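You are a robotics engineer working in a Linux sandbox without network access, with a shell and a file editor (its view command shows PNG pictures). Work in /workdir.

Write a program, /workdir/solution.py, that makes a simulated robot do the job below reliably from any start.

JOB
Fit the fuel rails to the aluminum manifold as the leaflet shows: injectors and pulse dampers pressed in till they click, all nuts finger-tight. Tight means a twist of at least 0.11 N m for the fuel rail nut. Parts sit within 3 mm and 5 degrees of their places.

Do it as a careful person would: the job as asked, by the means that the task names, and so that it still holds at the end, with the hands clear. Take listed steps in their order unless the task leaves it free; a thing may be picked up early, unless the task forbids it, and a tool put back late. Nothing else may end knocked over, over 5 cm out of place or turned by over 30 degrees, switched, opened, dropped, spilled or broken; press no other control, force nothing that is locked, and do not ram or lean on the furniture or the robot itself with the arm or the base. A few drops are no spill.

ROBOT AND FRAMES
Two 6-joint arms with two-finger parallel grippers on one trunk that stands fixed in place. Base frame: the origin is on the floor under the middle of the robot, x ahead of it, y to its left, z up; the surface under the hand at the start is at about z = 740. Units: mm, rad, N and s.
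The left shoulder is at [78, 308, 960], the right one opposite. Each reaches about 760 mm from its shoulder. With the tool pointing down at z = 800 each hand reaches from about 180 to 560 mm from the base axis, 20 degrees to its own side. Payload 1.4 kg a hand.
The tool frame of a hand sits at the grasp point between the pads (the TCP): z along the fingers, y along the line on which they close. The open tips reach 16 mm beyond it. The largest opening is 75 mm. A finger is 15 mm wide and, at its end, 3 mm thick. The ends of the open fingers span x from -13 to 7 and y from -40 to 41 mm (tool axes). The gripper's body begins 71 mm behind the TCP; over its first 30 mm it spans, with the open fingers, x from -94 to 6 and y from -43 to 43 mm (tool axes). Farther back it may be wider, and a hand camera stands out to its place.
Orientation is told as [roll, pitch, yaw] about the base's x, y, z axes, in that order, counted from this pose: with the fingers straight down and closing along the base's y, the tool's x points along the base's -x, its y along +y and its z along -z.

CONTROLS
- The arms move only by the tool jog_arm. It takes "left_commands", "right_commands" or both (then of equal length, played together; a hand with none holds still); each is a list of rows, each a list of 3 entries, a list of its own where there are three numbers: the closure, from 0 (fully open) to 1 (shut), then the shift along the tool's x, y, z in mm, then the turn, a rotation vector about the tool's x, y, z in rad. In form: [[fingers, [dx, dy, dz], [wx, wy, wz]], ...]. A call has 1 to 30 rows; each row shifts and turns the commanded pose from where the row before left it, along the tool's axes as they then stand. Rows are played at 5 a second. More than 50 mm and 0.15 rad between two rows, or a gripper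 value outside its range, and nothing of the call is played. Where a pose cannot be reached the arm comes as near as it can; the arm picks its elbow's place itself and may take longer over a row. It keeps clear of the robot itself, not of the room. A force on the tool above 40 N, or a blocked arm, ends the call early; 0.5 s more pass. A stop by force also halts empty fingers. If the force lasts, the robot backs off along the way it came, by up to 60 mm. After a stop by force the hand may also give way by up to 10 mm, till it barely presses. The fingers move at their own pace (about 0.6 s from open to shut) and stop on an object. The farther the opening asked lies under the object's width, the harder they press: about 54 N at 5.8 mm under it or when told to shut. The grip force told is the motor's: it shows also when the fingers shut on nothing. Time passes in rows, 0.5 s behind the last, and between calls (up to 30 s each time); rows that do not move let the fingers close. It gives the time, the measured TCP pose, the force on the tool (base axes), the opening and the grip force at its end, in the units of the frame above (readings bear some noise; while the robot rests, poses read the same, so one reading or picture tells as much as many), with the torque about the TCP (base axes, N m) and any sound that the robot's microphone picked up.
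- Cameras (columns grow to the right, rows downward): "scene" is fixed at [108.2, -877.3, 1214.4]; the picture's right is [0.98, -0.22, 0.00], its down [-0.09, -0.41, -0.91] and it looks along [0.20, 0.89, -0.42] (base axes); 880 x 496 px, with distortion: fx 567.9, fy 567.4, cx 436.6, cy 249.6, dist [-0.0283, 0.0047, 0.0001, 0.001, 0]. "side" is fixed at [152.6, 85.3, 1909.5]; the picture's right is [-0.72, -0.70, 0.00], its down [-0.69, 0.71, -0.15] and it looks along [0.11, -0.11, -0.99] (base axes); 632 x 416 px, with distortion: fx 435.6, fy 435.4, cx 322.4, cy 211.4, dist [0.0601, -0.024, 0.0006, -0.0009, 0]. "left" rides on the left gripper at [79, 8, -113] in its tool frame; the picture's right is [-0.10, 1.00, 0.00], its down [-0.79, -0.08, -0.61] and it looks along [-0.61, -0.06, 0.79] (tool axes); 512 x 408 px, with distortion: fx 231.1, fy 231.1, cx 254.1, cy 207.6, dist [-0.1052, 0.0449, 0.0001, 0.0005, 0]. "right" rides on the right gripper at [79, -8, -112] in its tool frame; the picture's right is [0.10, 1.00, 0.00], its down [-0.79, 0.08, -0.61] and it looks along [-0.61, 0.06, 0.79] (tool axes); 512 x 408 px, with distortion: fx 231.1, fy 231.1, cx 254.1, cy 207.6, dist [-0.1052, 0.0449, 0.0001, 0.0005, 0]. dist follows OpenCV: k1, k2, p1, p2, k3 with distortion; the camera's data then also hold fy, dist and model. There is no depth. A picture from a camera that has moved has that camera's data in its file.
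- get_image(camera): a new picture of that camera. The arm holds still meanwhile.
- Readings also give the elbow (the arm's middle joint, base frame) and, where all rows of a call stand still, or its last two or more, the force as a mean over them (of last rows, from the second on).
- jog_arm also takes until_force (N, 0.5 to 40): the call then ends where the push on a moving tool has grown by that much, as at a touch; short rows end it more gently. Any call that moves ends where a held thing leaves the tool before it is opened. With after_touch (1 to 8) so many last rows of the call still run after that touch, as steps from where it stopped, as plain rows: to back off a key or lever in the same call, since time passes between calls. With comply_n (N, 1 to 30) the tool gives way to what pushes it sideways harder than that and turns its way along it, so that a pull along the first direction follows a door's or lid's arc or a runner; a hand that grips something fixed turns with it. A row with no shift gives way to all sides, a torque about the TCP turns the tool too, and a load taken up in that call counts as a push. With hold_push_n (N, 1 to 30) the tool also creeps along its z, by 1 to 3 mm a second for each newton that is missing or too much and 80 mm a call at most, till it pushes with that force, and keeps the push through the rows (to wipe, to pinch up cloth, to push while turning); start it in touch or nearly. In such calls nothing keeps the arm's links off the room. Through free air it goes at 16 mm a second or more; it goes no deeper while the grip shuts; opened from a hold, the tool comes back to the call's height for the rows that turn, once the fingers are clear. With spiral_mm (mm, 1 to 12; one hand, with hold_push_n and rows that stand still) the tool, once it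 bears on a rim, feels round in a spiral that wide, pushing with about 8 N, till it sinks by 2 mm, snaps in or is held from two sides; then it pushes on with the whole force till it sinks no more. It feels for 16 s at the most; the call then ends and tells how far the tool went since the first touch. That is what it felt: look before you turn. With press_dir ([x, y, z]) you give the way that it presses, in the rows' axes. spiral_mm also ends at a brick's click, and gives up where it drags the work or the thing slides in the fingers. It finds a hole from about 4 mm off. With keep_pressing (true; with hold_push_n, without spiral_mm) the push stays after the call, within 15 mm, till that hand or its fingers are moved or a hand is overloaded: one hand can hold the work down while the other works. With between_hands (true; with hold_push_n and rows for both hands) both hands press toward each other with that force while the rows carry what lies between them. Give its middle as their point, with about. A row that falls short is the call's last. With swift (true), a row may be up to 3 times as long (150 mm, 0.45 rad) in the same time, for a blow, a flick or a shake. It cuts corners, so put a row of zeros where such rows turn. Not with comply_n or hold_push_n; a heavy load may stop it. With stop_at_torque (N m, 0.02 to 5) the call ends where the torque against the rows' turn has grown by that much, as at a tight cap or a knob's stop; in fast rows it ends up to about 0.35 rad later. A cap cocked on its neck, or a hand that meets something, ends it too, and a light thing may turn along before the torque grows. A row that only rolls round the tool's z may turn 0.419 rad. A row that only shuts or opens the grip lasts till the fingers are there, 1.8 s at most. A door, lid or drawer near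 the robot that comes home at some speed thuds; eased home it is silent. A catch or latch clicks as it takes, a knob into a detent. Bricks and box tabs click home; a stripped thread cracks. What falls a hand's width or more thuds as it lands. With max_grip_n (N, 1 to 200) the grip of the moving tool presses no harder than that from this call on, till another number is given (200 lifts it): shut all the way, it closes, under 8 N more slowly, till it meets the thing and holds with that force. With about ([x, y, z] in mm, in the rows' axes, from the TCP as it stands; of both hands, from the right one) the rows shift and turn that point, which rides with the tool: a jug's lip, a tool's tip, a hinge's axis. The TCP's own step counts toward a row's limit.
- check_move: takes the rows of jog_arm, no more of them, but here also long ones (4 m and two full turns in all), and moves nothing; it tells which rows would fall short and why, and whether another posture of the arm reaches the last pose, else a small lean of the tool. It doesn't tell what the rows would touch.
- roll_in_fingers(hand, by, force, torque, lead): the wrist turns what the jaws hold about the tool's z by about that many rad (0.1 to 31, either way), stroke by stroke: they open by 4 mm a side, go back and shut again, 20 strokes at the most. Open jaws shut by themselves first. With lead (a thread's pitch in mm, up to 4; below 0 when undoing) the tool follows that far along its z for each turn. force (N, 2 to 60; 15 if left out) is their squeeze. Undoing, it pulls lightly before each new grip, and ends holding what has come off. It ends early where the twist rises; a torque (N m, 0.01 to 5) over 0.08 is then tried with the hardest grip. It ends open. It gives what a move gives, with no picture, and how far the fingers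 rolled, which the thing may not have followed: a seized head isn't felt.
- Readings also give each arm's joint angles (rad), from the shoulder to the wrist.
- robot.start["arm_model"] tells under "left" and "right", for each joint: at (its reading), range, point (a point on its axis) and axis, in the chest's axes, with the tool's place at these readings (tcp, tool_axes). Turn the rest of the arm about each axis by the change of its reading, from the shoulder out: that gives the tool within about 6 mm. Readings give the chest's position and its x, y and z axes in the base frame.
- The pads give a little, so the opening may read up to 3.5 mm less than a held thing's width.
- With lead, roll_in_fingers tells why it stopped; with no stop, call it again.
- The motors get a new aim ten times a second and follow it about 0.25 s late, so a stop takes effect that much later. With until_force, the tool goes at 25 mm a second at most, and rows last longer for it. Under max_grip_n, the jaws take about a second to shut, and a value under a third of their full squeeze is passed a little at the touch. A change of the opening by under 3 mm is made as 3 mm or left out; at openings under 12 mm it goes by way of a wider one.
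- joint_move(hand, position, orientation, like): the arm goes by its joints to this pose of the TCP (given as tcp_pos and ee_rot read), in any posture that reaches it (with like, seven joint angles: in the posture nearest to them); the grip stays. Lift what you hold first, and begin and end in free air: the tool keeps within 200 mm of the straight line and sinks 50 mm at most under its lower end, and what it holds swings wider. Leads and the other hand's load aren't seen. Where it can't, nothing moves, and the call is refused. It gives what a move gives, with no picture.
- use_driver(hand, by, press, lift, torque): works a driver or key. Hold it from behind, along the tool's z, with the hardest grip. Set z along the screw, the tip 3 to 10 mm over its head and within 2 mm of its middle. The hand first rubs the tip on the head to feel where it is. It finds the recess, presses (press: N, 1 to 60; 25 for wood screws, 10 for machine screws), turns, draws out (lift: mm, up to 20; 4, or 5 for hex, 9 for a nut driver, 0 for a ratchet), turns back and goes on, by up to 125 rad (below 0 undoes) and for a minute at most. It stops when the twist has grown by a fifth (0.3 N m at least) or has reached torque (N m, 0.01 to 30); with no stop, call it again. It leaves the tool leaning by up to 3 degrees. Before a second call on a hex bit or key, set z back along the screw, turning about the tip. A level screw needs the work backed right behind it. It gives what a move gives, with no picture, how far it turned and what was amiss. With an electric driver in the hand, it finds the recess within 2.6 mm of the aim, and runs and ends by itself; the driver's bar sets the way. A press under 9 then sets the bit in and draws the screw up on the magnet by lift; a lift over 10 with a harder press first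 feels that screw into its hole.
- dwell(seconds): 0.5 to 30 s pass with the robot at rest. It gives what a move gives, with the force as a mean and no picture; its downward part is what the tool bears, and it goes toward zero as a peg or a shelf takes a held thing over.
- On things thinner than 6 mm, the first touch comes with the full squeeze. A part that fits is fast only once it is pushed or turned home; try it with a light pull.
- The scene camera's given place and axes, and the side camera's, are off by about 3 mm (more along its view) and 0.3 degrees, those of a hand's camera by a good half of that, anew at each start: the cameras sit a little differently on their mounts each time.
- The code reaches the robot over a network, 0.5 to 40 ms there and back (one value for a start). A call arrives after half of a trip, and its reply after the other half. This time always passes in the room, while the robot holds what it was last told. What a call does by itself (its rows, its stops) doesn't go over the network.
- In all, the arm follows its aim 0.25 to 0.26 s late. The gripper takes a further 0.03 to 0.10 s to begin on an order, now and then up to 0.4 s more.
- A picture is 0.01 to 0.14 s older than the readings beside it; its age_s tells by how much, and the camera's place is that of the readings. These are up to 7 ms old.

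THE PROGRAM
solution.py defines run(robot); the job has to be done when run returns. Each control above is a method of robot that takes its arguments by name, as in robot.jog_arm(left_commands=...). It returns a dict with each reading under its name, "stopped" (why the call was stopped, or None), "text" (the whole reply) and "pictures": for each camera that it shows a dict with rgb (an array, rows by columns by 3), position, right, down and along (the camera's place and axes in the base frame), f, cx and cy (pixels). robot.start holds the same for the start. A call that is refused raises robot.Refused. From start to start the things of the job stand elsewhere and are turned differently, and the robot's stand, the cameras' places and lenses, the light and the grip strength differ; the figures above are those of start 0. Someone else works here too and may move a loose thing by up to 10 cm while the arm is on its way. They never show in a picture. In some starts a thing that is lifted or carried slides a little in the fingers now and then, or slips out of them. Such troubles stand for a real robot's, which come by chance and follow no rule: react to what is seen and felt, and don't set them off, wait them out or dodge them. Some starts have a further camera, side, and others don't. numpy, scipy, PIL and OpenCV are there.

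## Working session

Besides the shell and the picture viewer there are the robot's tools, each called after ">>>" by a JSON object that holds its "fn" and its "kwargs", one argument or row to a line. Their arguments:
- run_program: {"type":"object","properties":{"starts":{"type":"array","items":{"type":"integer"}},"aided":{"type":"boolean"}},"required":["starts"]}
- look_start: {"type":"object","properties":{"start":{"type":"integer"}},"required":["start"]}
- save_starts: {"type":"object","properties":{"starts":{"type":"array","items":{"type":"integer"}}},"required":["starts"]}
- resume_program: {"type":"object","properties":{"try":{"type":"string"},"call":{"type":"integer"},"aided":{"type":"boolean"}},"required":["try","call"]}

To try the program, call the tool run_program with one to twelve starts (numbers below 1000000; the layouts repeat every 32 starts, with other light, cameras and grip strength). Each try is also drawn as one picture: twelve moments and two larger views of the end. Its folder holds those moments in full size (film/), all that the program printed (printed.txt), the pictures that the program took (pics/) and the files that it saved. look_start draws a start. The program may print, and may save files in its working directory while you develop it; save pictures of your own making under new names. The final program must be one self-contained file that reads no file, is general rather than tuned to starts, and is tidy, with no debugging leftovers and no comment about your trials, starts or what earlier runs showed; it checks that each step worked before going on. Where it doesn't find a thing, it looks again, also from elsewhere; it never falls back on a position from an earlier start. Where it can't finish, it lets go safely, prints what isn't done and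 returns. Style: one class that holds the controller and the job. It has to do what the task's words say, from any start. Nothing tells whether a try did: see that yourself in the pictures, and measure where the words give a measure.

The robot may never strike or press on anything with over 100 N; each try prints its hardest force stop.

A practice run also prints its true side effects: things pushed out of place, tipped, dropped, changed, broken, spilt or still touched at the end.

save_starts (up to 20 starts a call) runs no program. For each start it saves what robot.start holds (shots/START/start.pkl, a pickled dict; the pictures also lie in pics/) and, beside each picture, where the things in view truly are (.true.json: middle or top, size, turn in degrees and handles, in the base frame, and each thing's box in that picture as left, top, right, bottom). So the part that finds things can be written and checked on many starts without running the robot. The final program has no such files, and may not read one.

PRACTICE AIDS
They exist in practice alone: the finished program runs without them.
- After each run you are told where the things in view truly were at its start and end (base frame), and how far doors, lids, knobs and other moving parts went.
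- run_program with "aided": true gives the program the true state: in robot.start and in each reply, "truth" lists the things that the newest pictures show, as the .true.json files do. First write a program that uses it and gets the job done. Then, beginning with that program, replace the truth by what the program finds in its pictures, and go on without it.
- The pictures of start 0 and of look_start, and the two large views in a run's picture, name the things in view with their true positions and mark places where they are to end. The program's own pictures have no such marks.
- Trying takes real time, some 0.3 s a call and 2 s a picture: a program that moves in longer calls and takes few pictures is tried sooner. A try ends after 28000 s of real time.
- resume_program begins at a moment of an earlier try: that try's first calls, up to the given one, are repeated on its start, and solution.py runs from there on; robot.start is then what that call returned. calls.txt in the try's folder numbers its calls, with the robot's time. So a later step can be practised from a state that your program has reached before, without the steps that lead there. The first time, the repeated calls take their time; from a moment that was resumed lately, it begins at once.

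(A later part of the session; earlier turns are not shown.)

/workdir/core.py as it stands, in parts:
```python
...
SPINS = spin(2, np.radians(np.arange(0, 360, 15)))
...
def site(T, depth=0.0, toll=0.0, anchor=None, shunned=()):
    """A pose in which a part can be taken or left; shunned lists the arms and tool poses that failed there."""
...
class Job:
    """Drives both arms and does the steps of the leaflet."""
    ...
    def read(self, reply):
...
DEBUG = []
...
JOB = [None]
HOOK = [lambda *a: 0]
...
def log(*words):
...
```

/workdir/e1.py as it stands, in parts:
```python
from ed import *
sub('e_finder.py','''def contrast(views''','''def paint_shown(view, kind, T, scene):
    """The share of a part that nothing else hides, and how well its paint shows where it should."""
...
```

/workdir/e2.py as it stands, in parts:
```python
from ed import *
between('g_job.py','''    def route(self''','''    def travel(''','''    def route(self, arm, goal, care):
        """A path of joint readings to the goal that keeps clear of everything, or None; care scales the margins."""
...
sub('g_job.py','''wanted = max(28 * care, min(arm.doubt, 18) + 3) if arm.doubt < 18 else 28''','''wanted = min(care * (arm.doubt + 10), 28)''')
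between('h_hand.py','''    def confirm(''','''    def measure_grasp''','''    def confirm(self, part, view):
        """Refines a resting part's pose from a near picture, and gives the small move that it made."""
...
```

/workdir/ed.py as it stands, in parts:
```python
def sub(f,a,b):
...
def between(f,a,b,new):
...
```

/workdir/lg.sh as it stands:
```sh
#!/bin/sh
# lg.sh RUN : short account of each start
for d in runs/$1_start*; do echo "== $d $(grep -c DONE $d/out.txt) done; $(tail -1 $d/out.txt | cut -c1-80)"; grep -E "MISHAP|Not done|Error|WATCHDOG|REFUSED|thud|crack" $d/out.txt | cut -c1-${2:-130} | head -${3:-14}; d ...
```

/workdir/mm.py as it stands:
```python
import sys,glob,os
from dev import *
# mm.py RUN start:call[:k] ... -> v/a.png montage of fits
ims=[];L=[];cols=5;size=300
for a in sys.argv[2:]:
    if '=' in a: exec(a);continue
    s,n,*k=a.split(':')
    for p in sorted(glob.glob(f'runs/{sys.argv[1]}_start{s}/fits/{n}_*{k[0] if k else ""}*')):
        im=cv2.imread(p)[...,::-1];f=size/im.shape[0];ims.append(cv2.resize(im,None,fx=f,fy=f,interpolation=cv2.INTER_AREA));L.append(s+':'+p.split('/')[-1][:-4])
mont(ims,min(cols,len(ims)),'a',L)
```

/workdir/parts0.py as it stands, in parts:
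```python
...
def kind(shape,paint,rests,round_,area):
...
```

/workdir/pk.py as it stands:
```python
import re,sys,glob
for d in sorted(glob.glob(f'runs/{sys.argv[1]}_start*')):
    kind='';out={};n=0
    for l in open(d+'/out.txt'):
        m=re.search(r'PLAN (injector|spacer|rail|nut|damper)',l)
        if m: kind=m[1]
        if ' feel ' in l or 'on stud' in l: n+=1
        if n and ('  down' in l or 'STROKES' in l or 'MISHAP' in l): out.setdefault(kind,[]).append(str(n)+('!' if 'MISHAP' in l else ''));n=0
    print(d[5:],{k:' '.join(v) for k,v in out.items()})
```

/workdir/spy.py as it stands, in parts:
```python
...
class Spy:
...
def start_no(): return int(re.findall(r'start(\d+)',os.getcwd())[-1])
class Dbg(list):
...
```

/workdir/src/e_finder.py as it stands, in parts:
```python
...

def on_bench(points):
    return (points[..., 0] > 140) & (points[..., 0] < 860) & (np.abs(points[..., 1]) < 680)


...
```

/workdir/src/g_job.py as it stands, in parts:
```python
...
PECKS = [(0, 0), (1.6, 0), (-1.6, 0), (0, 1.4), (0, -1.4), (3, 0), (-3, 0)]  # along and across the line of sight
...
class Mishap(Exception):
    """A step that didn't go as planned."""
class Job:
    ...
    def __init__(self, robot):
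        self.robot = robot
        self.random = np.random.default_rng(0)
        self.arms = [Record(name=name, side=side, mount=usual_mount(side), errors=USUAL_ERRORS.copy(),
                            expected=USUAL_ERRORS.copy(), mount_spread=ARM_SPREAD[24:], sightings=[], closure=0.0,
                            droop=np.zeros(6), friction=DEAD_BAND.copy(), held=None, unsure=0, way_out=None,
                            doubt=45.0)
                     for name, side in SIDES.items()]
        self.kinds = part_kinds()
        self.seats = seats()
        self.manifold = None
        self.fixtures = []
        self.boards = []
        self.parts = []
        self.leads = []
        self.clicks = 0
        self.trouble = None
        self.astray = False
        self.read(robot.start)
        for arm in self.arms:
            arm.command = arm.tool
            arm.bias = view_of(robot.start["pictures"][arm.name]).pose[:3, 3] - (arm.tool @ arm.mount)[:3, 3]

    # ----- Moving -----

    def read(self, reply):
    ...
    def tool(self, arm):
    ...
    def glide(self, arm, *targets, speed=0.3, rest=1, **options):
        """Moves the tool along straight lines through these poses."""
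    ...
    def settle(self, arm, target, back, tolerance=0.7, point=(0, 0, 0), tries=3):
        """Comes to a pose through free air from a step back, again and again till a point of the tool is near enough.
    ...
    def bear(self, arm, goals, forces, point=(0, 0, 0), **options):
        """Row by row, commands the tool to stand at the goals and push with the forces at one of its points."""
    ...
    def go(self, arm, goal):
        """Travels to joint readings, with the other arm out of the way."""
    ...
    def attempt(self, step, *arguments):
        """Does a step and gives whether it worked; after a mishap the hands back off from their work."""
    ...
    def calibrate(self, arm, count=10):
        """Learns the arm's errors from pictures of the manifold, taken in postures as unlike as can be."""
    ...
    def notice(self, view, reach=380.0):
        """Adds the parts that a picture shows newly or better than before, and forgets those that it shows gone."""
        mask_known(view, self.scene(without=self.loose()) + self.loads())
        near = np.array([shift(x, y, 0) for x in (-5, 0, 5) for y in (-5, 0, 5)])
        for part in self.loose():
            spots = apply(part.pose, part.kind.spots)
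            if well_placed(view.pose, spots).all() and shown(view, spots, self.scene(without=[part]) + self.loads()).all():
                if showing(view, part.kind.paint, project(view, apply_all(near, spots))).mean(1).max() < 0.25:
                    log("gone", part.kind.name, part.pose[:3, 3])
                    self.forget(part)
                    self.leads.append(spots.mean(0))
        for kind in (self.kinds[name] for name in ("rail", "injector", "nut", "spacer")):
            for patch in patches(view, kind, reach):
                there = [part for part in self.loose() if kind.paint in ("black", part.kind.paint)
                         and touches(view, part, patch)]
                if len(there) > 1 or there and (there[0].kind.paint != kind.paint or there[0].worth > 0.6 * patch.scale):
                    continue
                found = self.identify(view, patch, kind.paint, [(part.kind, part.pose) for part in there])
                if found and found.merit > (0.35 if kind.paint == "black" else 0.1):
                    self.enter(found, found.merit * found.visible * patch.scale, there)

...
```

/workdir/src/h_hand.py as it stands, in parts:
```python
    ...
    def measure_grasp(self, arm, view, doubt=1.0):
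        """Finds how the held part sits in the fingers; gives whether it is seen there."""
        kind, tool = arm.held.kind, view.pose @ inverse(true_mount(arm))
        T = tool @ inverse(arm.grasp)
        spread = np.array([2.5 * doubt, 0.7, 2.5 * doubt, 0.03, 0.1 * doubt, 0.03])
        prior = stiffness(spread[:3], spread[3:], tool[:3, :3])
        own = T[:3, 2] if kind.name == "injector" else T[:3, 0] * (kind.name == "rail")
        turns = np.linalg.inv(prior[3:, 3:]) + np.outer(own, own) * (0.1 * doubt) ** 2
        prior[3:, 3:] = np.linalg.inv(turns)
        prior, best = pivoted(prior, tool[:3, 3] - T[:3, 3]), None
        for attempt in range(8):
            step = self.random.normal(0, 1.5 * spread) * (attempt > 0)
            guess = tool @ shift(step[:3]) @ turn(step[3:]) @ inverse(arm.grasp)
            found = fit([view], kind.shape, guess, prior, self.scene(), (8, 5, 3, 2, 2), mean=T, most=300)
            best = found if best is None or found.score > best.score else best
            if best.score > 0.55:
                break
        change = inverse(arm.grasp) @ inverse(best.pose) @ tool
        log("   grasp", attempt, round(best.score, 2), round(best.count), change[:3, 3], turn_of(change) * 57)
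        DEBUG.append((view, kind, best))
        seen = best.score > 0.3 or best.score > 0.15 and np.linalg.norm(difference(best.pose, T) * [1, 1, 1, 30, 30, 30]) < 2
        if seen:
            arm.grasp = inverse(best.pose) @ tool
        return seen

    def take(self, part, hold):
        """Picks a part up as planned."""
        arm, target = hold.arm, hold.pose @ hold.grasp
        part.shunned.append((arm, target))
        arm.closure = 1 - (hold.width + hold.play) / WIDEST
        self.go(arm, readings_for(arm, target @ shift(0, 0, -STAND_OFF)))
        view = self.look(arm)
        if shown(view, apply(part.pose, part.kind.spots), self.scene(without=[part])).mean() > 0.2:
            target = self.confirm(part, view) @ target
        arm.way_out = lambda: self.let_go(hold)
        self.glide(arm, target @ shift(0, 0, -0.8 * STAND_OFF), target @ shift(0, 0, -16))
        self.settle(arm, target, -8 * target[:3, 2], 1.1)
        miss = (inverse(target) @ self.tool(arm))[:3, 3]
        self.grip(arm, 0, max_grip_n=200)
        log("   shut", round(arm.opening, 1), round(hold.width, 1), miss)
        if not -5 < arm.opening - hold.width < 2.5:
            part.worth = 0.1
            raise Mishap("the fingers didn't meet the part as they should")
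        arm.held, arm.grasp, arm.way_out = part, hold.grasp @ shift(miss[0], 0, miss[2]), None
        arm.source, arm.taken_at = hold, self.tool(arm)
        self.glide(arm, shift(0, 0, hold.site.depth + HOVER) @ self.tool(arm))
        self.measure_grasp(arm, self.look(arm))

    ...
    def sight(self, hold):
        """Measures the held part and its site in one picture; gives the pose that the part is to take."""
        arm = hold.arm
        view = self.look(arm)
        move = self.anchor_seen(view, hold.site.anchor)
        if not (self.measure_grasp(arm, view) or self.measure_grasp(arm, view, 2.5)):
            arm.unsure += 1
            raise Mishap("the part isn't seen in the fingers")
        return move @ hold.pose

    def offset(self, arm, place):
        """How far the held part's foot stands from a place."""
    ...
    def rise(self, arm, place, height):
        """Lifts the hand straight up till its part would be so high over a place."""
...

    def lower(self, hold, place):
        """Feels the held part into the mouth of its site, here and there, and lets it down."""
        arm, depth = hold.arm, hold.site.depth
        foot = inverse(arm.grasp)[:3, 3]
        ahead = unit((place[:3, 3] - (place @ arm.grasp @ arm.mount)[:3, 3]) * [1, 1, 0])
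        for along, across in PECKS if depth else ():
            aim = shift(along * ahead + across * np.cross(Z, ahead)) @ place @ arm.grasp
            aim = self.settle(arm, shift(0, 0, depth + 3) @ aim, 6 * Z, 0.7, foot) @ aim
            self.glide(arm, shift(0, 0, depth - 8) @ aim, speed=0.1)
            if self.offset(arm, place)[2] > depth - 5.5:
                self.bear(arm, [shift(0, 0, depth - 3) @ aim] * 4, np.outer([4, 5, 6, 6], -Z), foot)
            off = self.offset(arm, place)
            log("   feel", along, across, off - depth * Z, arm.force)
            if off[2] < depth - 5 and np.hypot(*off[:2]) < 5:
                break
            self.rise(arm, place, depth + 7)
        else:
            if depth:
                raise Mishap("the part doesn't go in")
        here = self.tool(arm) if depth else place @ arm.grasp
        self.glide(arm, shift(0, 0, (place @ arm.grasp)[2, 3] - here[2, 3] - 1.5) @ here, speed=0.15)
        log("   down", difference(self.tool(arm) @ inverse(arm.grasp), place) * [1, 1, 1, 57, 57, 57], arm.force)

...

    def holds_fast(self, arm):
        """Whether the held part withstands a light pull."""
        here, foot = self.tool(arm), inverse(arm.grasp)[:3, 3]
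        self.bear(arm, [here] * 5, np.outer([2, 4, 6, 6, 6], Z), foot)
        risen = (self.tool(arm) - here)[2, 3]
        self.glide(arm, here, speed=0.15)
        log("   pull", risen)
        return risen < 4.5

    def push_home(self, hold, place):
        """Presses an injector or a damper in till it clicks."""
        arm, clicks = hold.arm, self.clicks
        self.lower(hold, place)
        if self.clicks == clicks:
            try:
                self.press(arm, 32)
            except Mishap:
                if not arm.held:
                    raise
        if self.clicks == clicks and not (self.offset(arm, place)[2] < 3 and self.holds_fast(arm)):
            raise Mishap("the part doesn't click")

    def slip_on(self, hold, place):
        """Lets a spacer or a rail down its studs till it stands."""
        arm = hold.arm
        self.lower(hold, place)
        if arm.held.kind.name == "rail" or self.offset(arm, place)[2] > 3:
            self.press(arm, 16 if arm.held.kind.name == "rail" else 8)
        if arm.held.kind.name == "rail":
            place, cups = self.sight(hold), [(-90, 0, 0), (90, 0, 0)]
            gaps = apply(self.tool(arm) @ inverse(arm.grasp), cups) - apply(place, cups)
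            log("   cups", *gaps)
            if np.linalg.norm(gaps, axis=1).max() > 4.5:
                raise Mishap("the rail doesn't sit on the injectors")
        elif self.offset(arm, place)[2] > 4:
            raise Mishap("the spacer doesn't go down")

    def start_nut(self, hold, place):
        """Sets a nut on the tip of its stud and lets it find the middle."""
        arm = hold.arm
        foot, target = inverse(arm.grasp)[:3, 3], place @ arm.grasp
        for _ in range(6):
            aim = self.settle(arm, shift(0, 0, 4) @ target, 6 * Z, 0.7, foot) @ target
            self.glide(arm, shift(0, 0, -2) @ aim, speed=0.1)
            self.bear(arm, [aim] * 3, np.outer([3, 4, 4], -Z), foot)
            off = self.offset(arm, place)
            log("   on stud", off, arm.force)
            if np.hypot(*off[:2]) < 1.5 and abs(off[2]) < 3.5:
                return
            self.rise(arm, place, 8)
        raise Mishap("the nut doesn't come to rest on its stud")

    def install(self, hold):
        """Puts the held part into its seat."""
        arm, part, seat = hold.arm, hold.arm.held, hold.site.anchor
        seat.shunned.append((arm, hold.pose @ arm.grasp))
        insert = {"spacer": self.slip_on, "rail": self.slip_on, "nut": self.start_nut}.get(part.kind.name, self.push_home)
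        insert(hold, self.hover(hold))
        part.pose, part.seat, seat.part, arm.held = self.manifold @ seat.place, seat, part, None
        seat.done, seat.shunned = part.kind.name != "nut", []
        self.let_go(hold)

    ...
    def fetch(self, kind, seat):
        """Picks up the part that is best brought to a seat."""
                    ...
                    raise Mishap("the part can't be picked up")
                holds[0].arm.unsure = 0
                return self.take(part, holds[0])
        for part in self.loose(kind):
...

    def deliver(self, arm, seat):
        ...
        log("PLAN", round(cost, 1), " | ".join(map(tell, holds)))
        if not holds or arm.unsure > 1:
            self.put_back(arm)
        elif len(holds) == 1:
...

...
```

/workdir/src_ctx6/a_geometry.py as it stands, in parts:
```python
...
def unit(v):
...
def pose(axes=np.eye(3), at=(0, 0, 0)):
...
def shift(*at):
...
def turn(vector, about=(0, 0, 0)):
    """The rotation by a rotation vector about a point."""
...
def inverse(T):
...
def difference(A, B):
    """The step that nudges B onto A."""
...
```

```bash
cd /workdir && cat > e3.py <<'E'
from ed import *
sub('g_job.py','''if found and found.merit > (0.35 if kind.paint == "black" else 0.1):''','''if found and found.merit > (0.35 if kind.paint == "black" else 0.1) and on_bench(found.pose[:3, 3], 22):''')
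sub('e_finder.py','''def on_bench(points):
    return (points[..., 0] > 140) &''','''def on_bench(points, margin=0.0):
    return (points[..., 0] > 140 + margin) &''')
sub('g_job.py','held=None, unsure=0,','held=None, tries=0,')
sub('h_hand.py','''        T = tool @ inverse(arm.grasp)
        spread''','''        T = tool @ inverse(arm.grasp if doubt > 1 else arm.first_grasp)
        spread''')
sub('h_hand.py','''        arm.source, arm.taken_at = hold, self.tool(arm)
''','''        arm.source, arm.taken_at, arm.first_grasp, arm.tries = hold, self.tool(arm), arm.grasp, 0
''')
sub('h_hand.py','''        if seen:
            arm.grasp = inverse(best.pose) @ tool
''','''        if seen:
            arm.grasp = inverse(best.pose) @ tool
            if np.linalg.norm(difference(best.pose, T) * [1, 1, 1, 50, 50, 50]) > 3:
                arm.first_grasp = arm.grasp
''')
sub('h_hand.py','''            arm.unsure += 1
''','')
sub('h_hand.py','''                holds[0].arm.unsure = 0
''','')
sub('h_hand.py','''        if not holds or arm.unsure > 1:
''','''        arm.tries += 1
        if not holds or arm.tries > 3:
''')
between('h_hand.py','''    def lower(''','''    def holds_fast''','''    def wriggle(self, arm, goal, down, aside):
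        """Bears down on the held part and urges it round in a circle, so that its chamfers can guide it.

        A rail is also rocked about the line of its tabs.
        """
        foot, ways = inverse(arm.grasp)[:3, 3], np.vstack([np.zeros(3), SPINS[::3, :3, 0], SPINS[:6:3, :3, 0], np.zeros((2, 3))])
        rock = 0.05 * ways[:, 1] * (arm.held.kind.name == "rail")
        goals = [goal @ inverse(arm.grasp) @ turn(angle * X, np.array([0, -24, 29.6])) @ arm.grasp for angle in rock]
        self.bear(arm, goals, aside * ways - down * Z, foot)

    def lower(self, hold, place):
        """Feels the held part into the mouth of its site, here and there, and lets it down as far as it goes freely."""
        arm, depth = hold.arm, hold.site.depth
        foot, inside = inverse(arm.grasp)[:3, 3], depth - (6.5 if arm.held.kind.name == "rail" else 5)
        ahead = unit((place[:3, 3] - (place @ arm.grasp @ arm.mount)[:3, 3]) * [1, 1, 0])
        for along, across in PECKS if depth else ():
            aim = shift(along * ahead + across * np.cross(Z, ahead)) @ place @ arm.grasp
            aim = self.settle(arm, shift(0, 0, depth + 3) @ aim, 6 * Z, 0.7, foot) @ aim
            self.glide(arm, shift(0, 0, inside - 3) @ aim, speed=0.1)
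            log("   feel", along, across, self.offset(arm, place) - depth * Z, arm.force)
            for aside in (2.5, 4.0):
                if self.offset(arm, place)[2] > inside - 0.5 and np.hypot(*self.offset(arm, place)[:2]) < 4:
                    self.wriggle(arm, shift(0, 0, depth - 3) @ aim, 5, aside)
                    log("      wriggle", self.offset(arm, place) - depth * Z, arm.force)
            off = self.offset(arm, place)
            if off[2] < inside and np.hypot(*off[:2]) < 5:
                break
            self.rise(arm, place, depth + 7)
        else:
            if depth:
                raise Mishap("the part doesn't go in")
        here = self.tool(arm) if depth else place @ arm.grasp
        for height in (24, 11, -1.5) if depth > 30 else (-1.5,):
            self.glide(arm, shift(0, 0, height + (place @ arm.grasp - here)[2, 3]) @ here, speed=0.15)
            if self.offset(arm, place)[2] > height + 4:
                break
        log("   down", difference(self.tool(arm) @ inverse(arm.grasp), place) * [1, 1, 1, 57, 57, 57], arm.force)

    def press(self, arm, place, most):
        """Pushes the held part down, harder and harder till it clicks, and eases off; gives how high it stayed."""
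        here, foot, clicks = self.tool(arm), inverse(arm.grasp)[:3, 3], self.clicks
        for low in np.arange(0, most, 8.0):
            self.bear(arm, [here] * 4, np.outer(low + np.array([3, 6, 8, 8]), -Z), foot)
            height = self.offset(arm, place)[2]
            log("   press", low + 8, round(height, 1), difference(self.tool(arm), here) * [1, 1, 1, 57, 57, 57], arm.force)
            if self.clicks > clicks:
                break
        self.bear(arm, [here] * 4, np.outer([0.6 * low, 0.3 * low, 1, 1], -Z), foot)
        return height

''')
sub('h_hand.py','self.press(arm, 32)','self.press(arm, place, 32)')
between('h_hand.py','''    def slip_on(''','''    def install''','''    def slip_on(self, hold, place):
        """Guides a spacer down its stud; where it binds in the grip, it slides the rest of the way once let go."""
        self.lower(hold, place)
        if self.offset(hold.arm, place)[2] > hold.site.depth - 12:
            raise Mishap("the spacer doesn't go down")

    def seat_rail(self, hold, place):
        """Lets a rail down its studs and presses its cups onto the injectors."""
        arm = hold.arm
        self.lower(hold, place)
        for _ in range(3):
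            if self.press(arm, place, 16) < 0.5:
                return
            self.wriggle(arm, self.tool(arm), 9, 4)
            log("      wriggle", self.offset(arm, place), arm.force)
        raise Mishap("the rail doesn't sit on the injectors")

    def start_nut(self, hold, place):
        """Sets a nut on the tip of its stud and lets it find the middle."""
        arm = hold.arm
        foot, target = inverse(arm.grasp)[:3, 3], place @ arm.grasp
        for _ in range(6):
            aim = self.settle(arm, shift(0, 0, 4) @ target, 6 * Z, 0.7, foot) @ target
            self.glide(arm, shift(0, 0, -3) @ aim, speed=0.1)
            log("   on stud", self.offset(arm, place), arm.force)
            self.wriggle(arm, aim, 4, 2)
            off = self.offset(arm, place)
            log("      wriggle", off, arm.force)
            if np.hypot(*off[:2]) < 1.7 and abs(off[2]) < 3.5:
                return
            self.rise(arm, place, 8)
        raise Mishap("the nut doesn't come to rest on its stud")

''')
sub('h_hand.py','"rail": self.slip_on,','"rail": self.seat_rail,')
sub('h_hand.py','''        for arm in self.arms:
            self.attempt(self.park, arm)
        for arm in self.arms:
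            views += self.calibrate(arm)[::2]
            self.attempt(self.park, arm)
''','''        for arm in self.arms:
            views += self.calibrate(arm)[::2]
''')
E
PYTHONPATH=/workdir python3 e3.py; grep -n "def turn" -A8 src/a_geometry.py; cat stub.py; cat build.py; head -20 src/a_geometry.py
```

```text
33:def turn(vector, about=(0, 0, 0)):
34-    """The rotation by a rotation vector about a point."""
35-    R = cv2.Rodrigues(np.asarray(vector, float))[0]
36-    return pose(R, about - R @ about)
37-
38-
39:def turn_of(T):
40-    return Rotation.from_matrix(T[:3, :3]).as_rotvec()
41-
42-
43-def inverse(T):
44-    return pose(T[:3, :3].T, -T[:3, :3].T @ T[:3, 3])
45-
46-
47-def apply(T, points):
import sys,os,threading,time,re
os.environ['OMP_NUM_THREADS']='1';os.environ['OPENBLAS_NUM_THREADS']='1'
sys.path.insert(0,'/workdir')
def run(robot):
    sys.stdout=sys.stderr=open('out.txt','w')
    src=open('/workdir/exp.py').read();limit=int((re.findall(r'LIMIT=(\d+)',src) or [900])[0])
    t=threading.Timer(limit+120,lambda:os._exit(3));t.daemon=True;t.start()
    g={};exec(src,g);sys.modules['spy'].END[0]=time.time()+limit
    try: g['run'](robot)
    except KeyboardInterrupt: print('WATCHDOG')
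    finally: t.cancel();sys.stdout.flush()
import glob,sys,os
src=''.join(open(f).read() for f in sorted(glob.glob('/workdir/src/*.py')))
if open('/workdir/core.py').read()!=src: open('/workdir/core.py','w').write(src)
"""Fits the fuel rails to the manifold in the order of the leaflet."""
import itertools
from types import SimpleNamespace as Record

import cv2
import numpy as np
from scipy.sparse.csgraph import dijkstra
from scipy.spatial import ConvexHull
from scipy.spatial.transform import Rotation

# ---------------------------------------------------------------------------
# Rigid motions: poses are 4 x 4 matrices, in mm and rad
# ---------------------------------------------------------------------------

X, Y, Z = np.eye(3)


def unit(v):
    v = np.asarray(v, float)
    return v / np.maximum(np.linalg.norm(v, axis=-1, keepdims=True), 1e-12)
```

```bash
cd /workdir && cat > e4.py <<'E'
from ed import *
sub('h_hand.py','''        for _ in range(3):
            if self.press(arm, place, 16) < 0.5:''','''        for allowed in (-0.5, 1.5, 3.0):
            if self.press(arm, place, 16) < allowed:''')
E
PYTHONPATH=/workdir python3 e4.py
cat > make_final.py <<'E'
import glob,re,sys
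src=''.join(open(f).read() for f in sorted(glob.glob('/workdir/src/*.py')) if 'z_dev' not in f)
out=[l for l in src.split('\n') if not re.match(r'\s*(log\(|keep\(|DEBUG\.append|HOOK\[0\]|fits\[0\]\.rivals)',l)]
s='\n'.join(out).rstrip()+'\n';compile(s,'final','exec');open(sys.argv[1] if len(sys.argv)>1 else '/workdir/final.py','w').write(s);print(len(out),'lines')
E
python3 make_final.py; python3 -m pyflakes final.py 2>&1 | head
cat > exp.py <<'E'
from spy import *
LIMIT=5400
def run(robot):
    j=Job(Spy(robot));core.JOB[0]=j;core.DEBUG=Dbg();core.HOOK[0]=checkpoint
    import cProfile;p=cProfile.Profile()
    if start_no()==27: p.enable()
    try: j.run()
    except Exception: traceback.print_exc()
    finally:
        p.disable()
        if start_no()==27: p.dump_stats('prof.out')
    log('END',round(time.time()-core.T0),'s real',round(time.process_time()),'s cpu')
E
python3 -c "import spy"; cp stub.py solution.py
(nohup sh -c 'for i in 1 2 3 4 5 6; do sleep 240; top -b -n2 -d5 | tail -n 25 | head -14; done' > top.txt 2>&1 &)
```

```text
2240 lines
python3.13: No module named pyflakes
```

>>> {"fn": "run_program", "kwargs": {
  "starts": [0,3,5,13,27]
}}

```text
start 0: the program ran to its end; ended at 3085 s after 1515 calls; force stops 0; side effects: fr nut is still touched; picture: runs/033_start0/film.png
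truly, at the start (base frame, mm): rail spacer middle [225.0, -273.0, 758.0], turned 24.0 degrees; rail spacer middle [182.0, -139.0, 758.0], turned -68.0 degrees; rail spacer middle [273.0, -24.0, 758.0], turned 93.0 degrees; rail spacer middle [511.0, -248.0, 758.0], turned 125.0 degrees; fuel rail middle [210.0, 196.0, 761.0], turned -94.0 degrees; fuel rail middle [230.0, -103.0, 761.0], turned -90.0 degrees; fuel injector middle [480.0, 485.0, 749.0], turned -16.0 degrees; fuel injector middle [571.0, 298.0, 749.0], turned 160.0 degrees; fuel injector middle [303.0, 241.0, 749.0], turned 75.0 degrees; fuel injector middle [385.0, 305.0, 780.0], turned -90.0 degrees; fuel injector middle [278.0, 370.0, 749.0], turned -32.0 degrees; fuel injector middle [370.0, 472.0, 749.0], turned -8.0 degrees; fuel rail nut middle [280.0, -394.0, 745.0], turned -89.0 degrees; fuel rail nut middle [319.0, -246.0, 761.0], turned -76.0 degrees; fuel rail nut middle [314.0, -395.0, 745.0], turned -66.0 degrees; fuel rail nut middle [337.0, -125.0, 745.0], turned -96.0 degrees
truly, at the end (base frame, mm): rail spacer middle [310.0, 5.0, 820.0], turned 38.0 degrees; rail spacer middle [309.0, 95.0, 820.0], turned -105.0 degrees; rail spacer middle [490.0, 95.0, 820.0], turned 66.0 degrees; rail spacer middle [491.0, 6.0, 820.0], turned -167.0 degrees; fuel rail middle [478.0, 53.0, 832.0], turned 90.0 degrees; fuel rail middle [322.0, 48.0, 831.0], turned -90.0 degrees; fuel injector middle [466.0, 45.0, 790.0], turned -87.0 degrees; fuel injector middle [334.0, 45.0, 790.0], turned -92.0 degrees; fuel injector middle [334.0, -45.0, 790.0], turned -89.0 degrees; fuel injector middle [467.0, -45.0, 790.0], turned -86.0 degrees; fuel injector middle [334.0, 135.0, 790.0], turned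 -92.0 degrees; fuel injector middle [466.0, 135.0, 790.0], turned -87.0 degrees; fuel rail nut middle [311.0, 5.0, 848.0], turned 45.0 degrees; fuel rail nut middle [507.0, -75.0, 748.0], turned -177.0 degrees; fuel rail nut middle [490.0, 96.0, 847.0], turned 0.0 degrees; fuel rail nut middle [490.0, 6.0, 847.0], turned -36.0 degrees

start 3: the program ran to its end; ended at 2620 s after 1562 calls; force stops 0; side effects: none; picture: runs/033_start3/film.png
truly, at the start (base frame, mm): rail spacer middle [439.0, -451.0, 758.0], turned 118.0 degrees; rail spacer middle [571.0, -319.0, 758.0], turned 93.0 degrees; rail spacer middle [508.0, -299.0, 758.0], turned 141.0 degrees; rail spacer middle [250.0, -318.0, 758.0], turned 7.0 degrees; fuel rail middle [204.0, 352.0, 761.0], turned -92.0 degrees; fuel rail middle [226.0, -128.0, 761.0], turned -80.0 degrees; fuel injector middle [283.0, 380.0, 749.0], turned -129.0 degrees; fuel injector middle [491.0, 394.0, 749.0], turned -140.0 degrees; fuel injector middle [595.0, 253.0, 749.0], turned -170.0 degrees; fuel injector middle [592.0, 47.0, 749.0], turned 33.0 degrees; fuel injector middle [384.0, 397.0, 749.0], turned -123.0 degrees; fuel injector middle [224.0, 130.0, 749.0], turned -49.0 degrees; fuel rail nut middle [405.0, -414.0, 747.0], turned -89.0 degrees; fuel rail nut middle [333.0, -274.0, 761.0], turned -77.0 degrees; fuel rail nut middle [524.0, -415.0, 745.0], turned 171.0 degrees; fuel rail nut middle [475.0, -449.0, 745.0], turned 30.0 degrees
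truly, at the end (base frame, mm): rail spacer middle [439.0, -451.0, 758.0], turned 118.0 degrees; rail spacer middle [571.0, -319.0, 758.0], turned 93.0 degrees; rail spacer middle [508.0, -299.0, 758.0], turned 141.0 degrees; rail spacer middle [250.0, -318.0, 758.0], turned 7.0 degrees; fuel rail middle [204.0, 352.0, 761.0], turned -92.0 degrees; fuel rail middle [226.0, -128.0, 761.0], turned -80.0 degrees; fuel injector middle [466.0, -96.0, 790.0], turned -89.0 degrees; fuel injector middle [466.0, -6.0, 790.0], turned -89.0 degrees; fuel injector middle [595.0, 250.0, 749.0], turned -171.0 degrees; fuel injector middle [592.0, 47.0, 749.0], turned 33.0 degrees; fuel injector middle [353.0, 498.0, 749.0], turned -113.0 degrees; fuel injector middle [224.0, 130.0, 749.0], turned -49.0 degrees; fuel rail nut middle [405.0, -414.0, 747.0], turned -89.0 degrees; fuel rail nut middle [333.0, -274.0, 761.0], turned -77.0 degrees; fuel rail nut middle [524.0, -415.0, 745.0], turned 171.0 degrees; fuel rail nut middle [475.0, -449.0, 745.0], turned 30.0 degrees

start 5: the program ran to its end; ended at 1376 s after 780 calls; force stops 0; side effects: none; picture: runs/033_start5/film.png
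truly, at the start (base frame, mm): rail spacer middle [689.0, -125.0, 758.0], turned 161.0 degrees; rail spacer middle [431.0, -86.0, 758.0], turned 138.0 degrees; rail spacer middle [581.0, -155.0, 758.0], turned 91.0 degrees; rail spacer middle [469.0, -346.0, 758.0], turned 152.0 degrees; fuel rail middle [280.0, 247.0, 761.0], turned -90.0 degrees; fuel rail middle [267.0, -61.0, 761.0], turned -87.0 degrees; fuel injector middle [222.0, 188.0, 749.0], turned 166.0 degrees; fuel injector middle [267.0, 512.0, 749.0], turned 69.0 degrees; fuel injector middle [308.0, 420.0, 749.0], turned -52.0 degrees; fuel injector middle [603.0, 326.0, 749.0], turned -49.0 degrees; fuel injector middle [596.0, 455.0, 749.0], turned -97.0 degrees; fuel injector middle [316.0, 332.0, 749.0], turned 159.0 degrees; fuel rail nut middle [570.0, -284.0, 745.0], turned -103.0 degrees; fuel rail nut middle [383.0, -174.0, 761.0], turned -77.0 degrees; fuel rail nut middle [458.0, -229.0, 761.0], turned -91.0 degrees; fuel rail nut middle [402.0, -343.0, 745.0], turned -46.0 degrees
truly, at the end (base frame, mm): rail spacer middle [689.0, -125.0, 758.0], turned 161.0 degrees; rail spacer middle [431.0, -86.0, 758.0], turned 138.0 degrees; rail spacer middle [581.0, -155.0, 758.0], turned 91.0 degrees; rail spacer middle [469.0, -346.0, 758.0], turned 152.0 degrees; fuel rail middle [280.0, 247.0, 761.0], turned -90.0 degrees; fuel rail middle [267.0, -61.0, 761.0], turned -87.0 degrees; fuel injector middle [222.0, 188.0, 749.0], turned 166.0 degrees; fuel injector middle [267.0, 512.0, 749.0], turned 69.0 degrees; fuel injector middle [372.0, 538.0, 749.0], turned -135.0 degrees; fuel injector middle [603.0, 326.0, 749.0], turned -49.0 degrees; fuel injector middle [516.0, 4.0, 790.0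], turned -87.0 degrees; fuel injector middle [315.0, 332.0, 749.0], turned 162.0 degrees; fuel rail nut middle [570.0, -284.0, 745.0], turned -103.0 degrees; fuel rail nut middle [383.0, -174.0, 761.0], turned -77.0 degrees; fuel rail nut middle [458.0, -229.0, 761.0], turned -91.0 degrees; fuel rail nut middle [402.0, -343.0, 745.0], turned -46.0 degrees

start 13: the program ran to its end; ended at 1511 s after 858 calls; force stops 0; side effects: none; picture: runs/033_start13/film.png
truly, at the start (base frame, mm): rail spacer middle [271.0, -404.0, 758.0], turned -122.0 degrees; rail spacer middle [252.0, -227.0, 758.0], turned 139.0 degrees; rail spacer middle [423.0, -240.0, 760.0], turned 54.0 degrees; rail spacer middle [537.0, -117.0, 758.0], turned 151.0 degrees; fuel rail middle [219.0, 253.0, 761.0], turned -87.0 degrees; fuel rail middle [214.0, -69.0, 761.0], turned -90.0 degrees; fuel injector middle [525.0, 353.0, 749.0], turned 162.0 degrees; fuel injector middle [421.0, 251.0, 749.0], turned 63.0 degrees; fuel injector middle [297.0, 257.0, 749.0], turned 29.0 degrees; fuel injector middle [417.0, 476.0, 749.0], turned 90.0 degrees; fuel injector middle [571.0, 53.0, 749.0], turned 105.0 degrees; fuel injector middle [595.0, 244.0, 749.0], turned 97.0 degrees; fuel rail nut middle [371.0, -211.0, 761.0], turned -95.0 degrees; fuel rail nut middle [333.0, -224.0, 761.0], turned -77.0 degrees; fuel rail nut middle [336.0, -310.0, 761.0], turned 57.0 degrees; fuel rail nut middle [507.0, -291.0, 745.0], turned 119.0 degrees
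truly, at the end (base frame, mm): rail spacer middle [271.0, -404.0, 758.0], turned -122.0 degrees; rail spacer middle [252.0, -227.0, 758.0], turned 139.0 degrees; rail spacer middle [423.0, -240.0, 760.0], turned 54.0 degrees; rail spacer middle [537.0, -117.0, 758.0], turned 151.0 degrees; fuel rail middle [219.0, 253.0, 761.0], turned -87.0 degrees; fuel rail middle [214.0, -69.0, 761.0], turned -90.0 degrees; fuel injector middle [466.0, 134.0, 790.0], turned -90.0 degrees; fuel injector middle [417.0, 495.0, 749.0], turned 10.0 degrees; fuel injector middle [466.0, 44.0, 790.0], turned -88.0 degrees; fuel injector middle [467.0, -46.0, 790.0], turned -83.0 degrees; fuel injector middle [571.0, 53.0, 749.0], turned 105.0 degrees; fuel injector middle [595.0, 244.0, 749.0], turned 97.0 degrees; fuel rail nut middle [371.0, -211.0, 761.0], turned -95.0 degrees; fuel rail nut middle [333.0, -224.0, 761.0], turned -77.0 degrees; fuel rail nut middle [336.0, -310.0, 761.0], turned 57.0 degrees; fuel rail nut middle [507.0, -291.0, 745.0], turned 119.0 degrees

start 27: the program ran to its end; ended at 4369 s after 2089 calls; force stops 0; side effects: none; picture: runs/033_start27/film.png
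truly, at the start (base frame, mm): rail spacer middle [242.0, -311.0, 758.0], turned 113.0 degrees; rail spacer middle [353.0, -436.0, 758.0], turned -96.0 degrees; rail spacer middle [437.0, -486.0, 758.0], turned 18.0 degrees; rail spacer middle [634.0, -266.0, 758.0], turned -162.0 degrees; fuel rail middle [258.0, 274.0, 761.0], turned 106.0 degrees; fuel rail middle [249.0, -105.0, 761.0], turned -91.0 degrees; fuel injector middle [552.0, 363.0, 749.0], turned -167.0 degrees; fuel injector middle [604.0, 32.0, 749.0], turned 9.0 degrees; fuel injector middle [416.0, 192.0, 749.0], turned 40.0 degrees; fuel injector middle [369.0, 268.0, 780.0], turned -66.0 degrees; fuel injector middle [562.0, 281.0, 749.0], turned 44.0 degrees; fuel injector middle [588.0, 201.0, 749.0], turned 37.0 degrees; fuel rail nut middle [593.0, -388.0, 745.0], turned -173.0 degrees; fuel rail nut middle [384.0, -261.0, 761.0], turned -79.0 degrees; fuel rail nut middle [537.0, -262.0, 748.0], turned -91.0 degrees; fuel rail nut middle [484.0, -208.0, 761.0], turned 156.0 degrees
truly, at the end (base frame, mm): rail spacer middle [360.0, 45.0, 820.0], turned 66.0 degrees; rail spacer middle [360.0, -45.0, 820.0], turned -16.0 degrees; rail spacer middle [541.0, 45.0, 820.0], turned 54.0 degrees; rail spacer middle [541.0, -46.0, 820.0], turned -130.0 degrees; fuel rail middle [372.0, -2.0, 832.0], turned -90.0 degrees; fuel rail middle [529.0, 2.0, 832.0], turned 90.0 degrees; fuel injector middle [516.0, -6.0, 790.0], turned -89.0 degrees; fuel injector middle [385.0, 84.0, 790.0], turned -91.0 degrees; fuel injector middle [517.0, 84.0, 790.0], turned -90.0 degrees; fuel injector middle [514.0, -96.0, 790.0], turned -115.0 degrees; fuel injector middle [384.0, -6.0, 790.0], turned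 -89.0 degrees; fuel injector middle [384.0, -96.0, 790.0], turned -90.0 degrees; fuel rail nut middle [360.0, -45.0, 847.0], turned 113.0 degrees; fuel rail nut middle [540.0, 44.0, 847.0], turned -88.0 degrees; fuel rail nut middle [540.0, -46.0, 847.0], turned -36.0 degrees; fuel rail nut middle [564.0, 65.0, 748.0], turned 158.0 degrees
```

```bash
cd /workdir; ./lg.sh 033 120 9; python3 pk.py 033; grep -E "python|Cpu|Mem" top.txt | head -12 | cut -c1-100
```

```text
== runs/033_start0 14 done; WATCHDOG
 546 #273 MISHAP deliver stopped in row 13 (left hand): the held thing left the tool; the commanded pose is now the meas
 558 #279 MISHAP fetch the part isn't where it was
1014 #537 MISHAP tighten the nut isn't on its stud
1108 #587 jog_arm None >> heard: thud
1119 #590 MISHAP tighten the nut isn't on its stud
1200 #631 jog_arm None >> heard: thud
1229 #650 jog_arm None >> heard: thud
1242 #654 MISHAP tighten the nut isn't on its stud
1339 #703 MISHAP tighten the fingers didn't meet the nut as they should
== runs/033_start13 3 done; 1511 #858 END 1484 s real 99 s cpu
 507 #241 MISHAP fetch the part isn't where it was
 571 #279 MISHAP fetch the fingers didn't meet the part as they should
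 691 #347 MISHAP deliver the part doesn't go in
 750 #390 MISHAP deliver the part doesn't go in
 813 #434 MISHAP deliver the part doesn't go in
 930 #499 MISHAP deliver the part doesn't go in
1006 #547 MISHAP deliver the part doesn't go in
1082 #595 MISHAP deliver the part doesn't go in
1170 #651 MISHAP deliver the part doesn't go in
== runs/033_start27 15 done; WATCHDOG
 661 #325 MISHAP fetch the part isn't where it was
 788 #393 MISHAP fetch out of reach
1099 #569 MISHAP fetch the part isn't where it was
1682 #827 MISHAP fetch no part is within reach
1756 #873 MISHAP deliver the nut doesn't come to rest on its stud
1813 #909 MISHAP deliver the nut doesn't come to rest on its stud
1837 #924 jog_arm None >> heard: thud
1849 #928 MISHAP tighten the nut isn't on its stud
1910 #960 MISHAP deliver out of reach
== runs/033_start3 2 done; 2620 #1562 END 2494 s real 145 s cpu
 284 #140 MISHAP deliver the part doesn't go in
 350 #185 MISHAP deliver the part doesn't go in
 421 #232 MISHAP deliver the part doesn't go in
 450 #246 MISHAP fetch the part isn't where it was
 543 #298 MISHAP deliver the part doesn't go in
 618 #346 MISHAP deliver the part doesn't go in
 732 #406 MISHAP deliver the part doesn't go in
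 808 #455 MISHAP deliver the part doesn't go in
 888 #505 MISHAP deliver the part doesn't go in
== runs/033_start5 1 done; 1376 #780 END 1387 s real 90 s cpu
 222 #96 MISHAP fetch the part isn't where it was
 427 #206 MISHAP deliver the part doesn't go in
 508 #256 MISHAP deliver the part doesn't go in
 590 #306 MISHAP deliver the part doesn't go in
 704 #370 MISHAP deliver the part doesn't go in
 776 #418 MISHAP deliver the part doesn't go in
 858 #467 MISHAP deliver the part doesn't go in
 900 #489 MISHAP deliver stopped in row 6 (left hand): the held thing left the tool; the commanded pose is now the measu
 920 #502 MISHAP deliver stopped in row 6 (left hand): the held thing left the tool; the commanded pose is now the measu
033_start0 {'injector': '1 1 1 1 1 1 1 1 1 1 1', 'spacer': '1 1 1 1', 'rail': '2 1', 'nut': '2 2 4 2 1 1'}
033_start13 {'injector': '3 2 1 1 1 2 7! 7! 7! 7! 7! 7! 7! 7! 7! 7! 7!'}
033_start27 {'injector': '1 1 1 1 1 3 4 3 1 1 1', 'spacer': '1 1 5 1', 'rail': '1 1', 'nut': '1 6! 6! 2 1! 1'}
033_start3 {'injector': '7! 7! 7! 7! 7! 7! 7! 7! 7! 7 1 7! 7! 7! 7! 3 1 7! 7! 7! 7! 7! 7! 7! 7! 7! 7! 7! 7!'}
033_start5 {'injector': '1 1 7! 7! 7! 7! 7! 7! 7! 7! 7! 7! 7!'}
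 8767 agent     20   0   19032  15452   8776 S   0.0   0.4   0:01.67 python3.13
 8748 agent     20   0   19072  15572   8808 S   0.0   0.4   0:03.13 python3.13
 8761 agent     20   0   18912  15392   8792 S   0.0   0.4   0:03.32 python3.13
 8751 agent     20   0  505788 188456  59368 S   0.0   4.6   1:50.66 python3.13
 8767 agent     20   0   19032  15528   8776 S   0.0   0.4   0:03.60 python3.13
 8773 agent     20   0  507292 190132  59600 S   0.0   4.7   1:52.30 python3.13
 8748 agent     20   0   19072  15588   8808 S   0.0   0.4   0:04.07 python3.13
 8767 agent     20   0   19032  15564   8776 S   0.0   0.4   0:04.15 python3.13
 8773 agent     20   0  507292 190184  59600 S   0.0   4.7   2:05.54 python3.13
```

```bash
cd /workdir && grep -v "drift" runs/033_start3/out.txt | awk '/CHECKPOINT/{f=1} f' | head -48 | cut -c1-125; grep -v "drift\|settle" runs/033_start5/out.txt | grep -B24 -m1 "doesn't go in" | cut -c1-125 | head -14
```

```text
 174 #84 CHECKPOINT 84 bearings
 174 #84 PLAN injector [10.71 10.61 10.64] l@[521 376] t91 l51 w29.8 | l@rack[332 263] t0 l40 w29.8 | l@rack[332 263] t0 l40 
 196 #86    confirm injector 0.32 0.36 [-0.88  1.18 -0.87]
 202 #90       settle 3 [-0.64  1.88  0.29]
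 203 #91    shut 29.0 29.8 [-0.91 -0.61  1.68]
 204 #93    grasp 7 0.39 64 [-0.15 -0.22  0.09] [-1.68  2.41  1.54]
 204 #93 PLAN 6.2 l@rack[332 263] t0 l42 w29.0 | l@rack[332 263] t0 l40 w28.9 | l@seat[471 -88] t0 l40 w28.9
 217 #96    anchor 0.76 31 [ 0.11 -0.7  -0.57  0.    0.   -0.01]
 217 #96    grasp 7 0.44 77 [-0.15 -0.27 -0.62] [-0.59 -0.3   1.1 ]
 221 #99       settle 3 [1.97 0.44 2.38]
 222 #100    feel 0 0 [ 0.41 -0.41 -3.87] [-5.1  0.1  4.2]
 226 #101       wriggle [ -0.33   6.44 -10.4 ] [-1.5 -1.1  0.9]
 230 #105       settle 3 [-0.82 -0.73  1.26]
 232 #106    feel 1.6 0 [ 1.09 -2.96  0.37] [-1.6  1.2  4.4]
 235 #107       wriggle [ 0.55 -1.4  -0.73] [0.2 0.1 3.5]
 238 #108       wriggle [ 0.65 -1.66 -0.74] [-0.1  0.   2.7]
 242 #112       settle 3 [-1.41 -1.02  1.54]
 243 #113    feel -1.6 0 [ 2.46 -1.87  0.16] [-1.   1.2  4.8]
 246 #114       wriggle [-3.27  1.14 -1.17] [1.  0.7 3.3]
 249 #115       wriggle [-0.94 -0.25 -0.84] [0.5 0.4 3.8]
 253 #119       settle 3 [0.63 0.16 1.78]
 255 #120    feel 0 1.4 [ 1.25 -2.17 -0.06] [-1.9  1.5  5.8]
 258 #121       wriggle [ 0.28 -0.57 -0.77] [-0.7 -0.8  4.8]
 261 #122       wriggle [ 1.32 -1.54 -0.53] [-0.6 -0.7  4.1]
 265 #126       settle 3 [1.17 0.17 1.72]
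 266 #127    feel 0 -1.4 [-1.69 -0.84 -0.02] [-4.6 -0.8  5.1]
 270 #128       wriggle [-3.81  1.52 -0.87] [1.1 0.4 2.5]
 273 #132       settle 3 [-0.92 -0.74  1.02]
 275 #133    feel 3 0 [-0.05 -6.97  0.26] [-0.9  1.4  5. ]
 279 #137       settle 3 [ 0.26 -0.51  0.97]
 280 #138    feel -3 0 [-0.24  3.35 -5.19] [-1.3  2.1  4.6]
 283 #139       wriggle [ -0.84   9.55 -11.33] [-0.4 -0.6  0.9]
 284 #140 MISHAP deliver the part doesn't go in
 286 #141 PLAN 6.2 l@rack[332 263] t0 l42 w29.0 | l@rack[332 263] t0 l40 w28.9 | l@seat[471 -88] t0 l40 w28.9
 287 #143    anchor 0.57 29 [-1.31  1.75  0.02 -0.   -0.    0.  ]
 287 #143    grasp 7 0.46 77 [ 0.04 -0.05  0.11] [-0.12 -0.2   0.27]
 290 #145       settle 2 [0.48 0.09 1.78]
 291 #146    feel 0 0 [ 0.44 -0.8  -0.48] [-0.5  0.4  5. ]
 294 #147       wriggle [-2.45  0.4  -1.19] [-0.1  0.2  3.8]
 297 #148       wriggle [ 4.38  0.8  -1.11] [-1.1 -1.9  4.2]
 301 #152       settle 3 [-0.81 -1.03  0.65]
 303 #153    feel 1.6 0 [-0.52 -4.72 -0.45] [-1.2  1.4  5.2]
 307 #157       settle 3 [0.85 0.34 0.19]
 308 #158    feel -1.6 0 [ 0.04  3.85 -4.84] [-2.3 -0.6  3.2]
 311 #159       wriggle [ -0.92  11.25 -11.38] [ 0.5  0.8 -0.7]
 316 #163       settle 3 [0.38 0.83 0.92]
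 317 #164    feel 0 1.4 [ 2.35 -1.39 -0.45] [-0.9 -0.6  5.5]
 320 #165       wriggle [ 0.4  -0.35 -1.26] [-0.4 -0.5  3.1]
 337 #153    confirm injector 0.39 0.43 [ 1.49  0.66 -0.22]
 344 #158    shut 29.1 29.8 [ 0.22 -0.77 -0.14]
 345 #160    grasp 7 0.46 60 [ 0.45 -0.25 -0.56] [-1.1   0.64  1.61]
 345 #160 PLAN 6.2 l@rack[373 421] t0 l41 w29.1 | l@rack[373 421] t0 l40 w28.9 | l@seat[512  99] t0 l40 w28.9
 356 #163    anchor 0.7 103 [-3.41  0.74 -0.7  -0.    0.03  0.  ]
 356 #163    grasp 7 0.48 61 [-0.26 -0.12 -0.43] [-0.66 -2.57  0.92]
 361 #167    feel 0 0 [ 0.24 -0.16 -4.9 ] [-3.7 -4.1  1.5]
 364 #168       wriggle [-3.96  5.34 -9.79] [-0.9 -0.3  0.7]
 368 #172    feel 1.6 0 [ 1.95 -2.55  2.17] [-1.3  1.8  5.7]
 372 #173       wriggle [ 0.79 -1.7   1.73] [-0.9 -0.6  4.8]
 375 #174       wriggle [ 2.5  -3.82  1.73] [-0.4  0.7  5. ]
 380 #179    feel -1.6 0 [-0.96 -1.32  2.17] [-4.  -5.2  6.3]
 384 #180       wriggle [-2.08 -0.03  1.69] [-1.9 -3.4  4.9]
 387 #181       wriggle [-4.6   5.84 -3.73] [-0.4 -0.8  2.4]
```

```bash
cd /workdir && grep -E "board|sight |manifold|mount" runs/033_start3/out.txt | head -30 | cut -c1-110 | grep -v sight; grep -E " board" runs/032_start3/out.txt runs/03[23]_start5/out.txt runs/03[23]_start13/out.txt | cut -c1-110; python3 mm.py 033 cols=3 size=420 3:96 5:163 13:305
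```

```text
   0 #0 mount 0.8213335701005143 [-0.39  0.85 -0.31 -0.   -0.   -0.  ]
   0 #0 mount 0.7488030456194729 [ 0.31 -1.42 -0.67  0.    0.    0.  ]
   0 #0 manifold [np.float64(0.9211658956067659)] [405.16   2.   740.  ] -0.0007749445700532631
 174 #84 board 0.36 0.56 [-16.06 292.42   0.  ] 0.008
 174 #84 board 0.66 0.34 [ -15.16 -299.02   -0.  ] 0.005
runs/032_start3/out.txt: 188 #90 board 0.62 0.61 [-15.06 292.45  -0.  ] 0.005
runs/032_start3/out.txt: 188 #90 board 0.55 0.37 [ -14.83 -298.59   -0.  ] -0.001
runs/032_start5/out.txt: 181 #92 board 0.56 0.42 [-14.97 291.38  -0.  ] 0.005
runs/032_start5/out.txt: 181 #92 board 0.63 0.24 [ -15.24 -299.51   -0.  ] 0.01
runs/033_start5/out.txt: 197 #92 board 0.54 0.45 [-15.08 291.65  -0.  ] -0.0
runs/033_start5/out.txt: 197 #92 board 0.54 0.22 [ -15.53 -298.      0.  ] -0.003
runs/032_start13/out.txt: 198 #100 board 0.65 0.63 [-14.62 292.1    0.  ] -0.01
runs/032_start13/out.txt: 198 #100 board 0.41 0.33 [ -14.63 -299.43   -0.  ] -0.005
runs/033_start13/out.txt: 192 #90 board 0.69 0.61 [-15.23 291.61  -0.  ] -0.003
runs/033_start13/out.txt: 192 #90 board 0.79 0.26 [ -13.75 -299.2    -0.  ] -0.004
```

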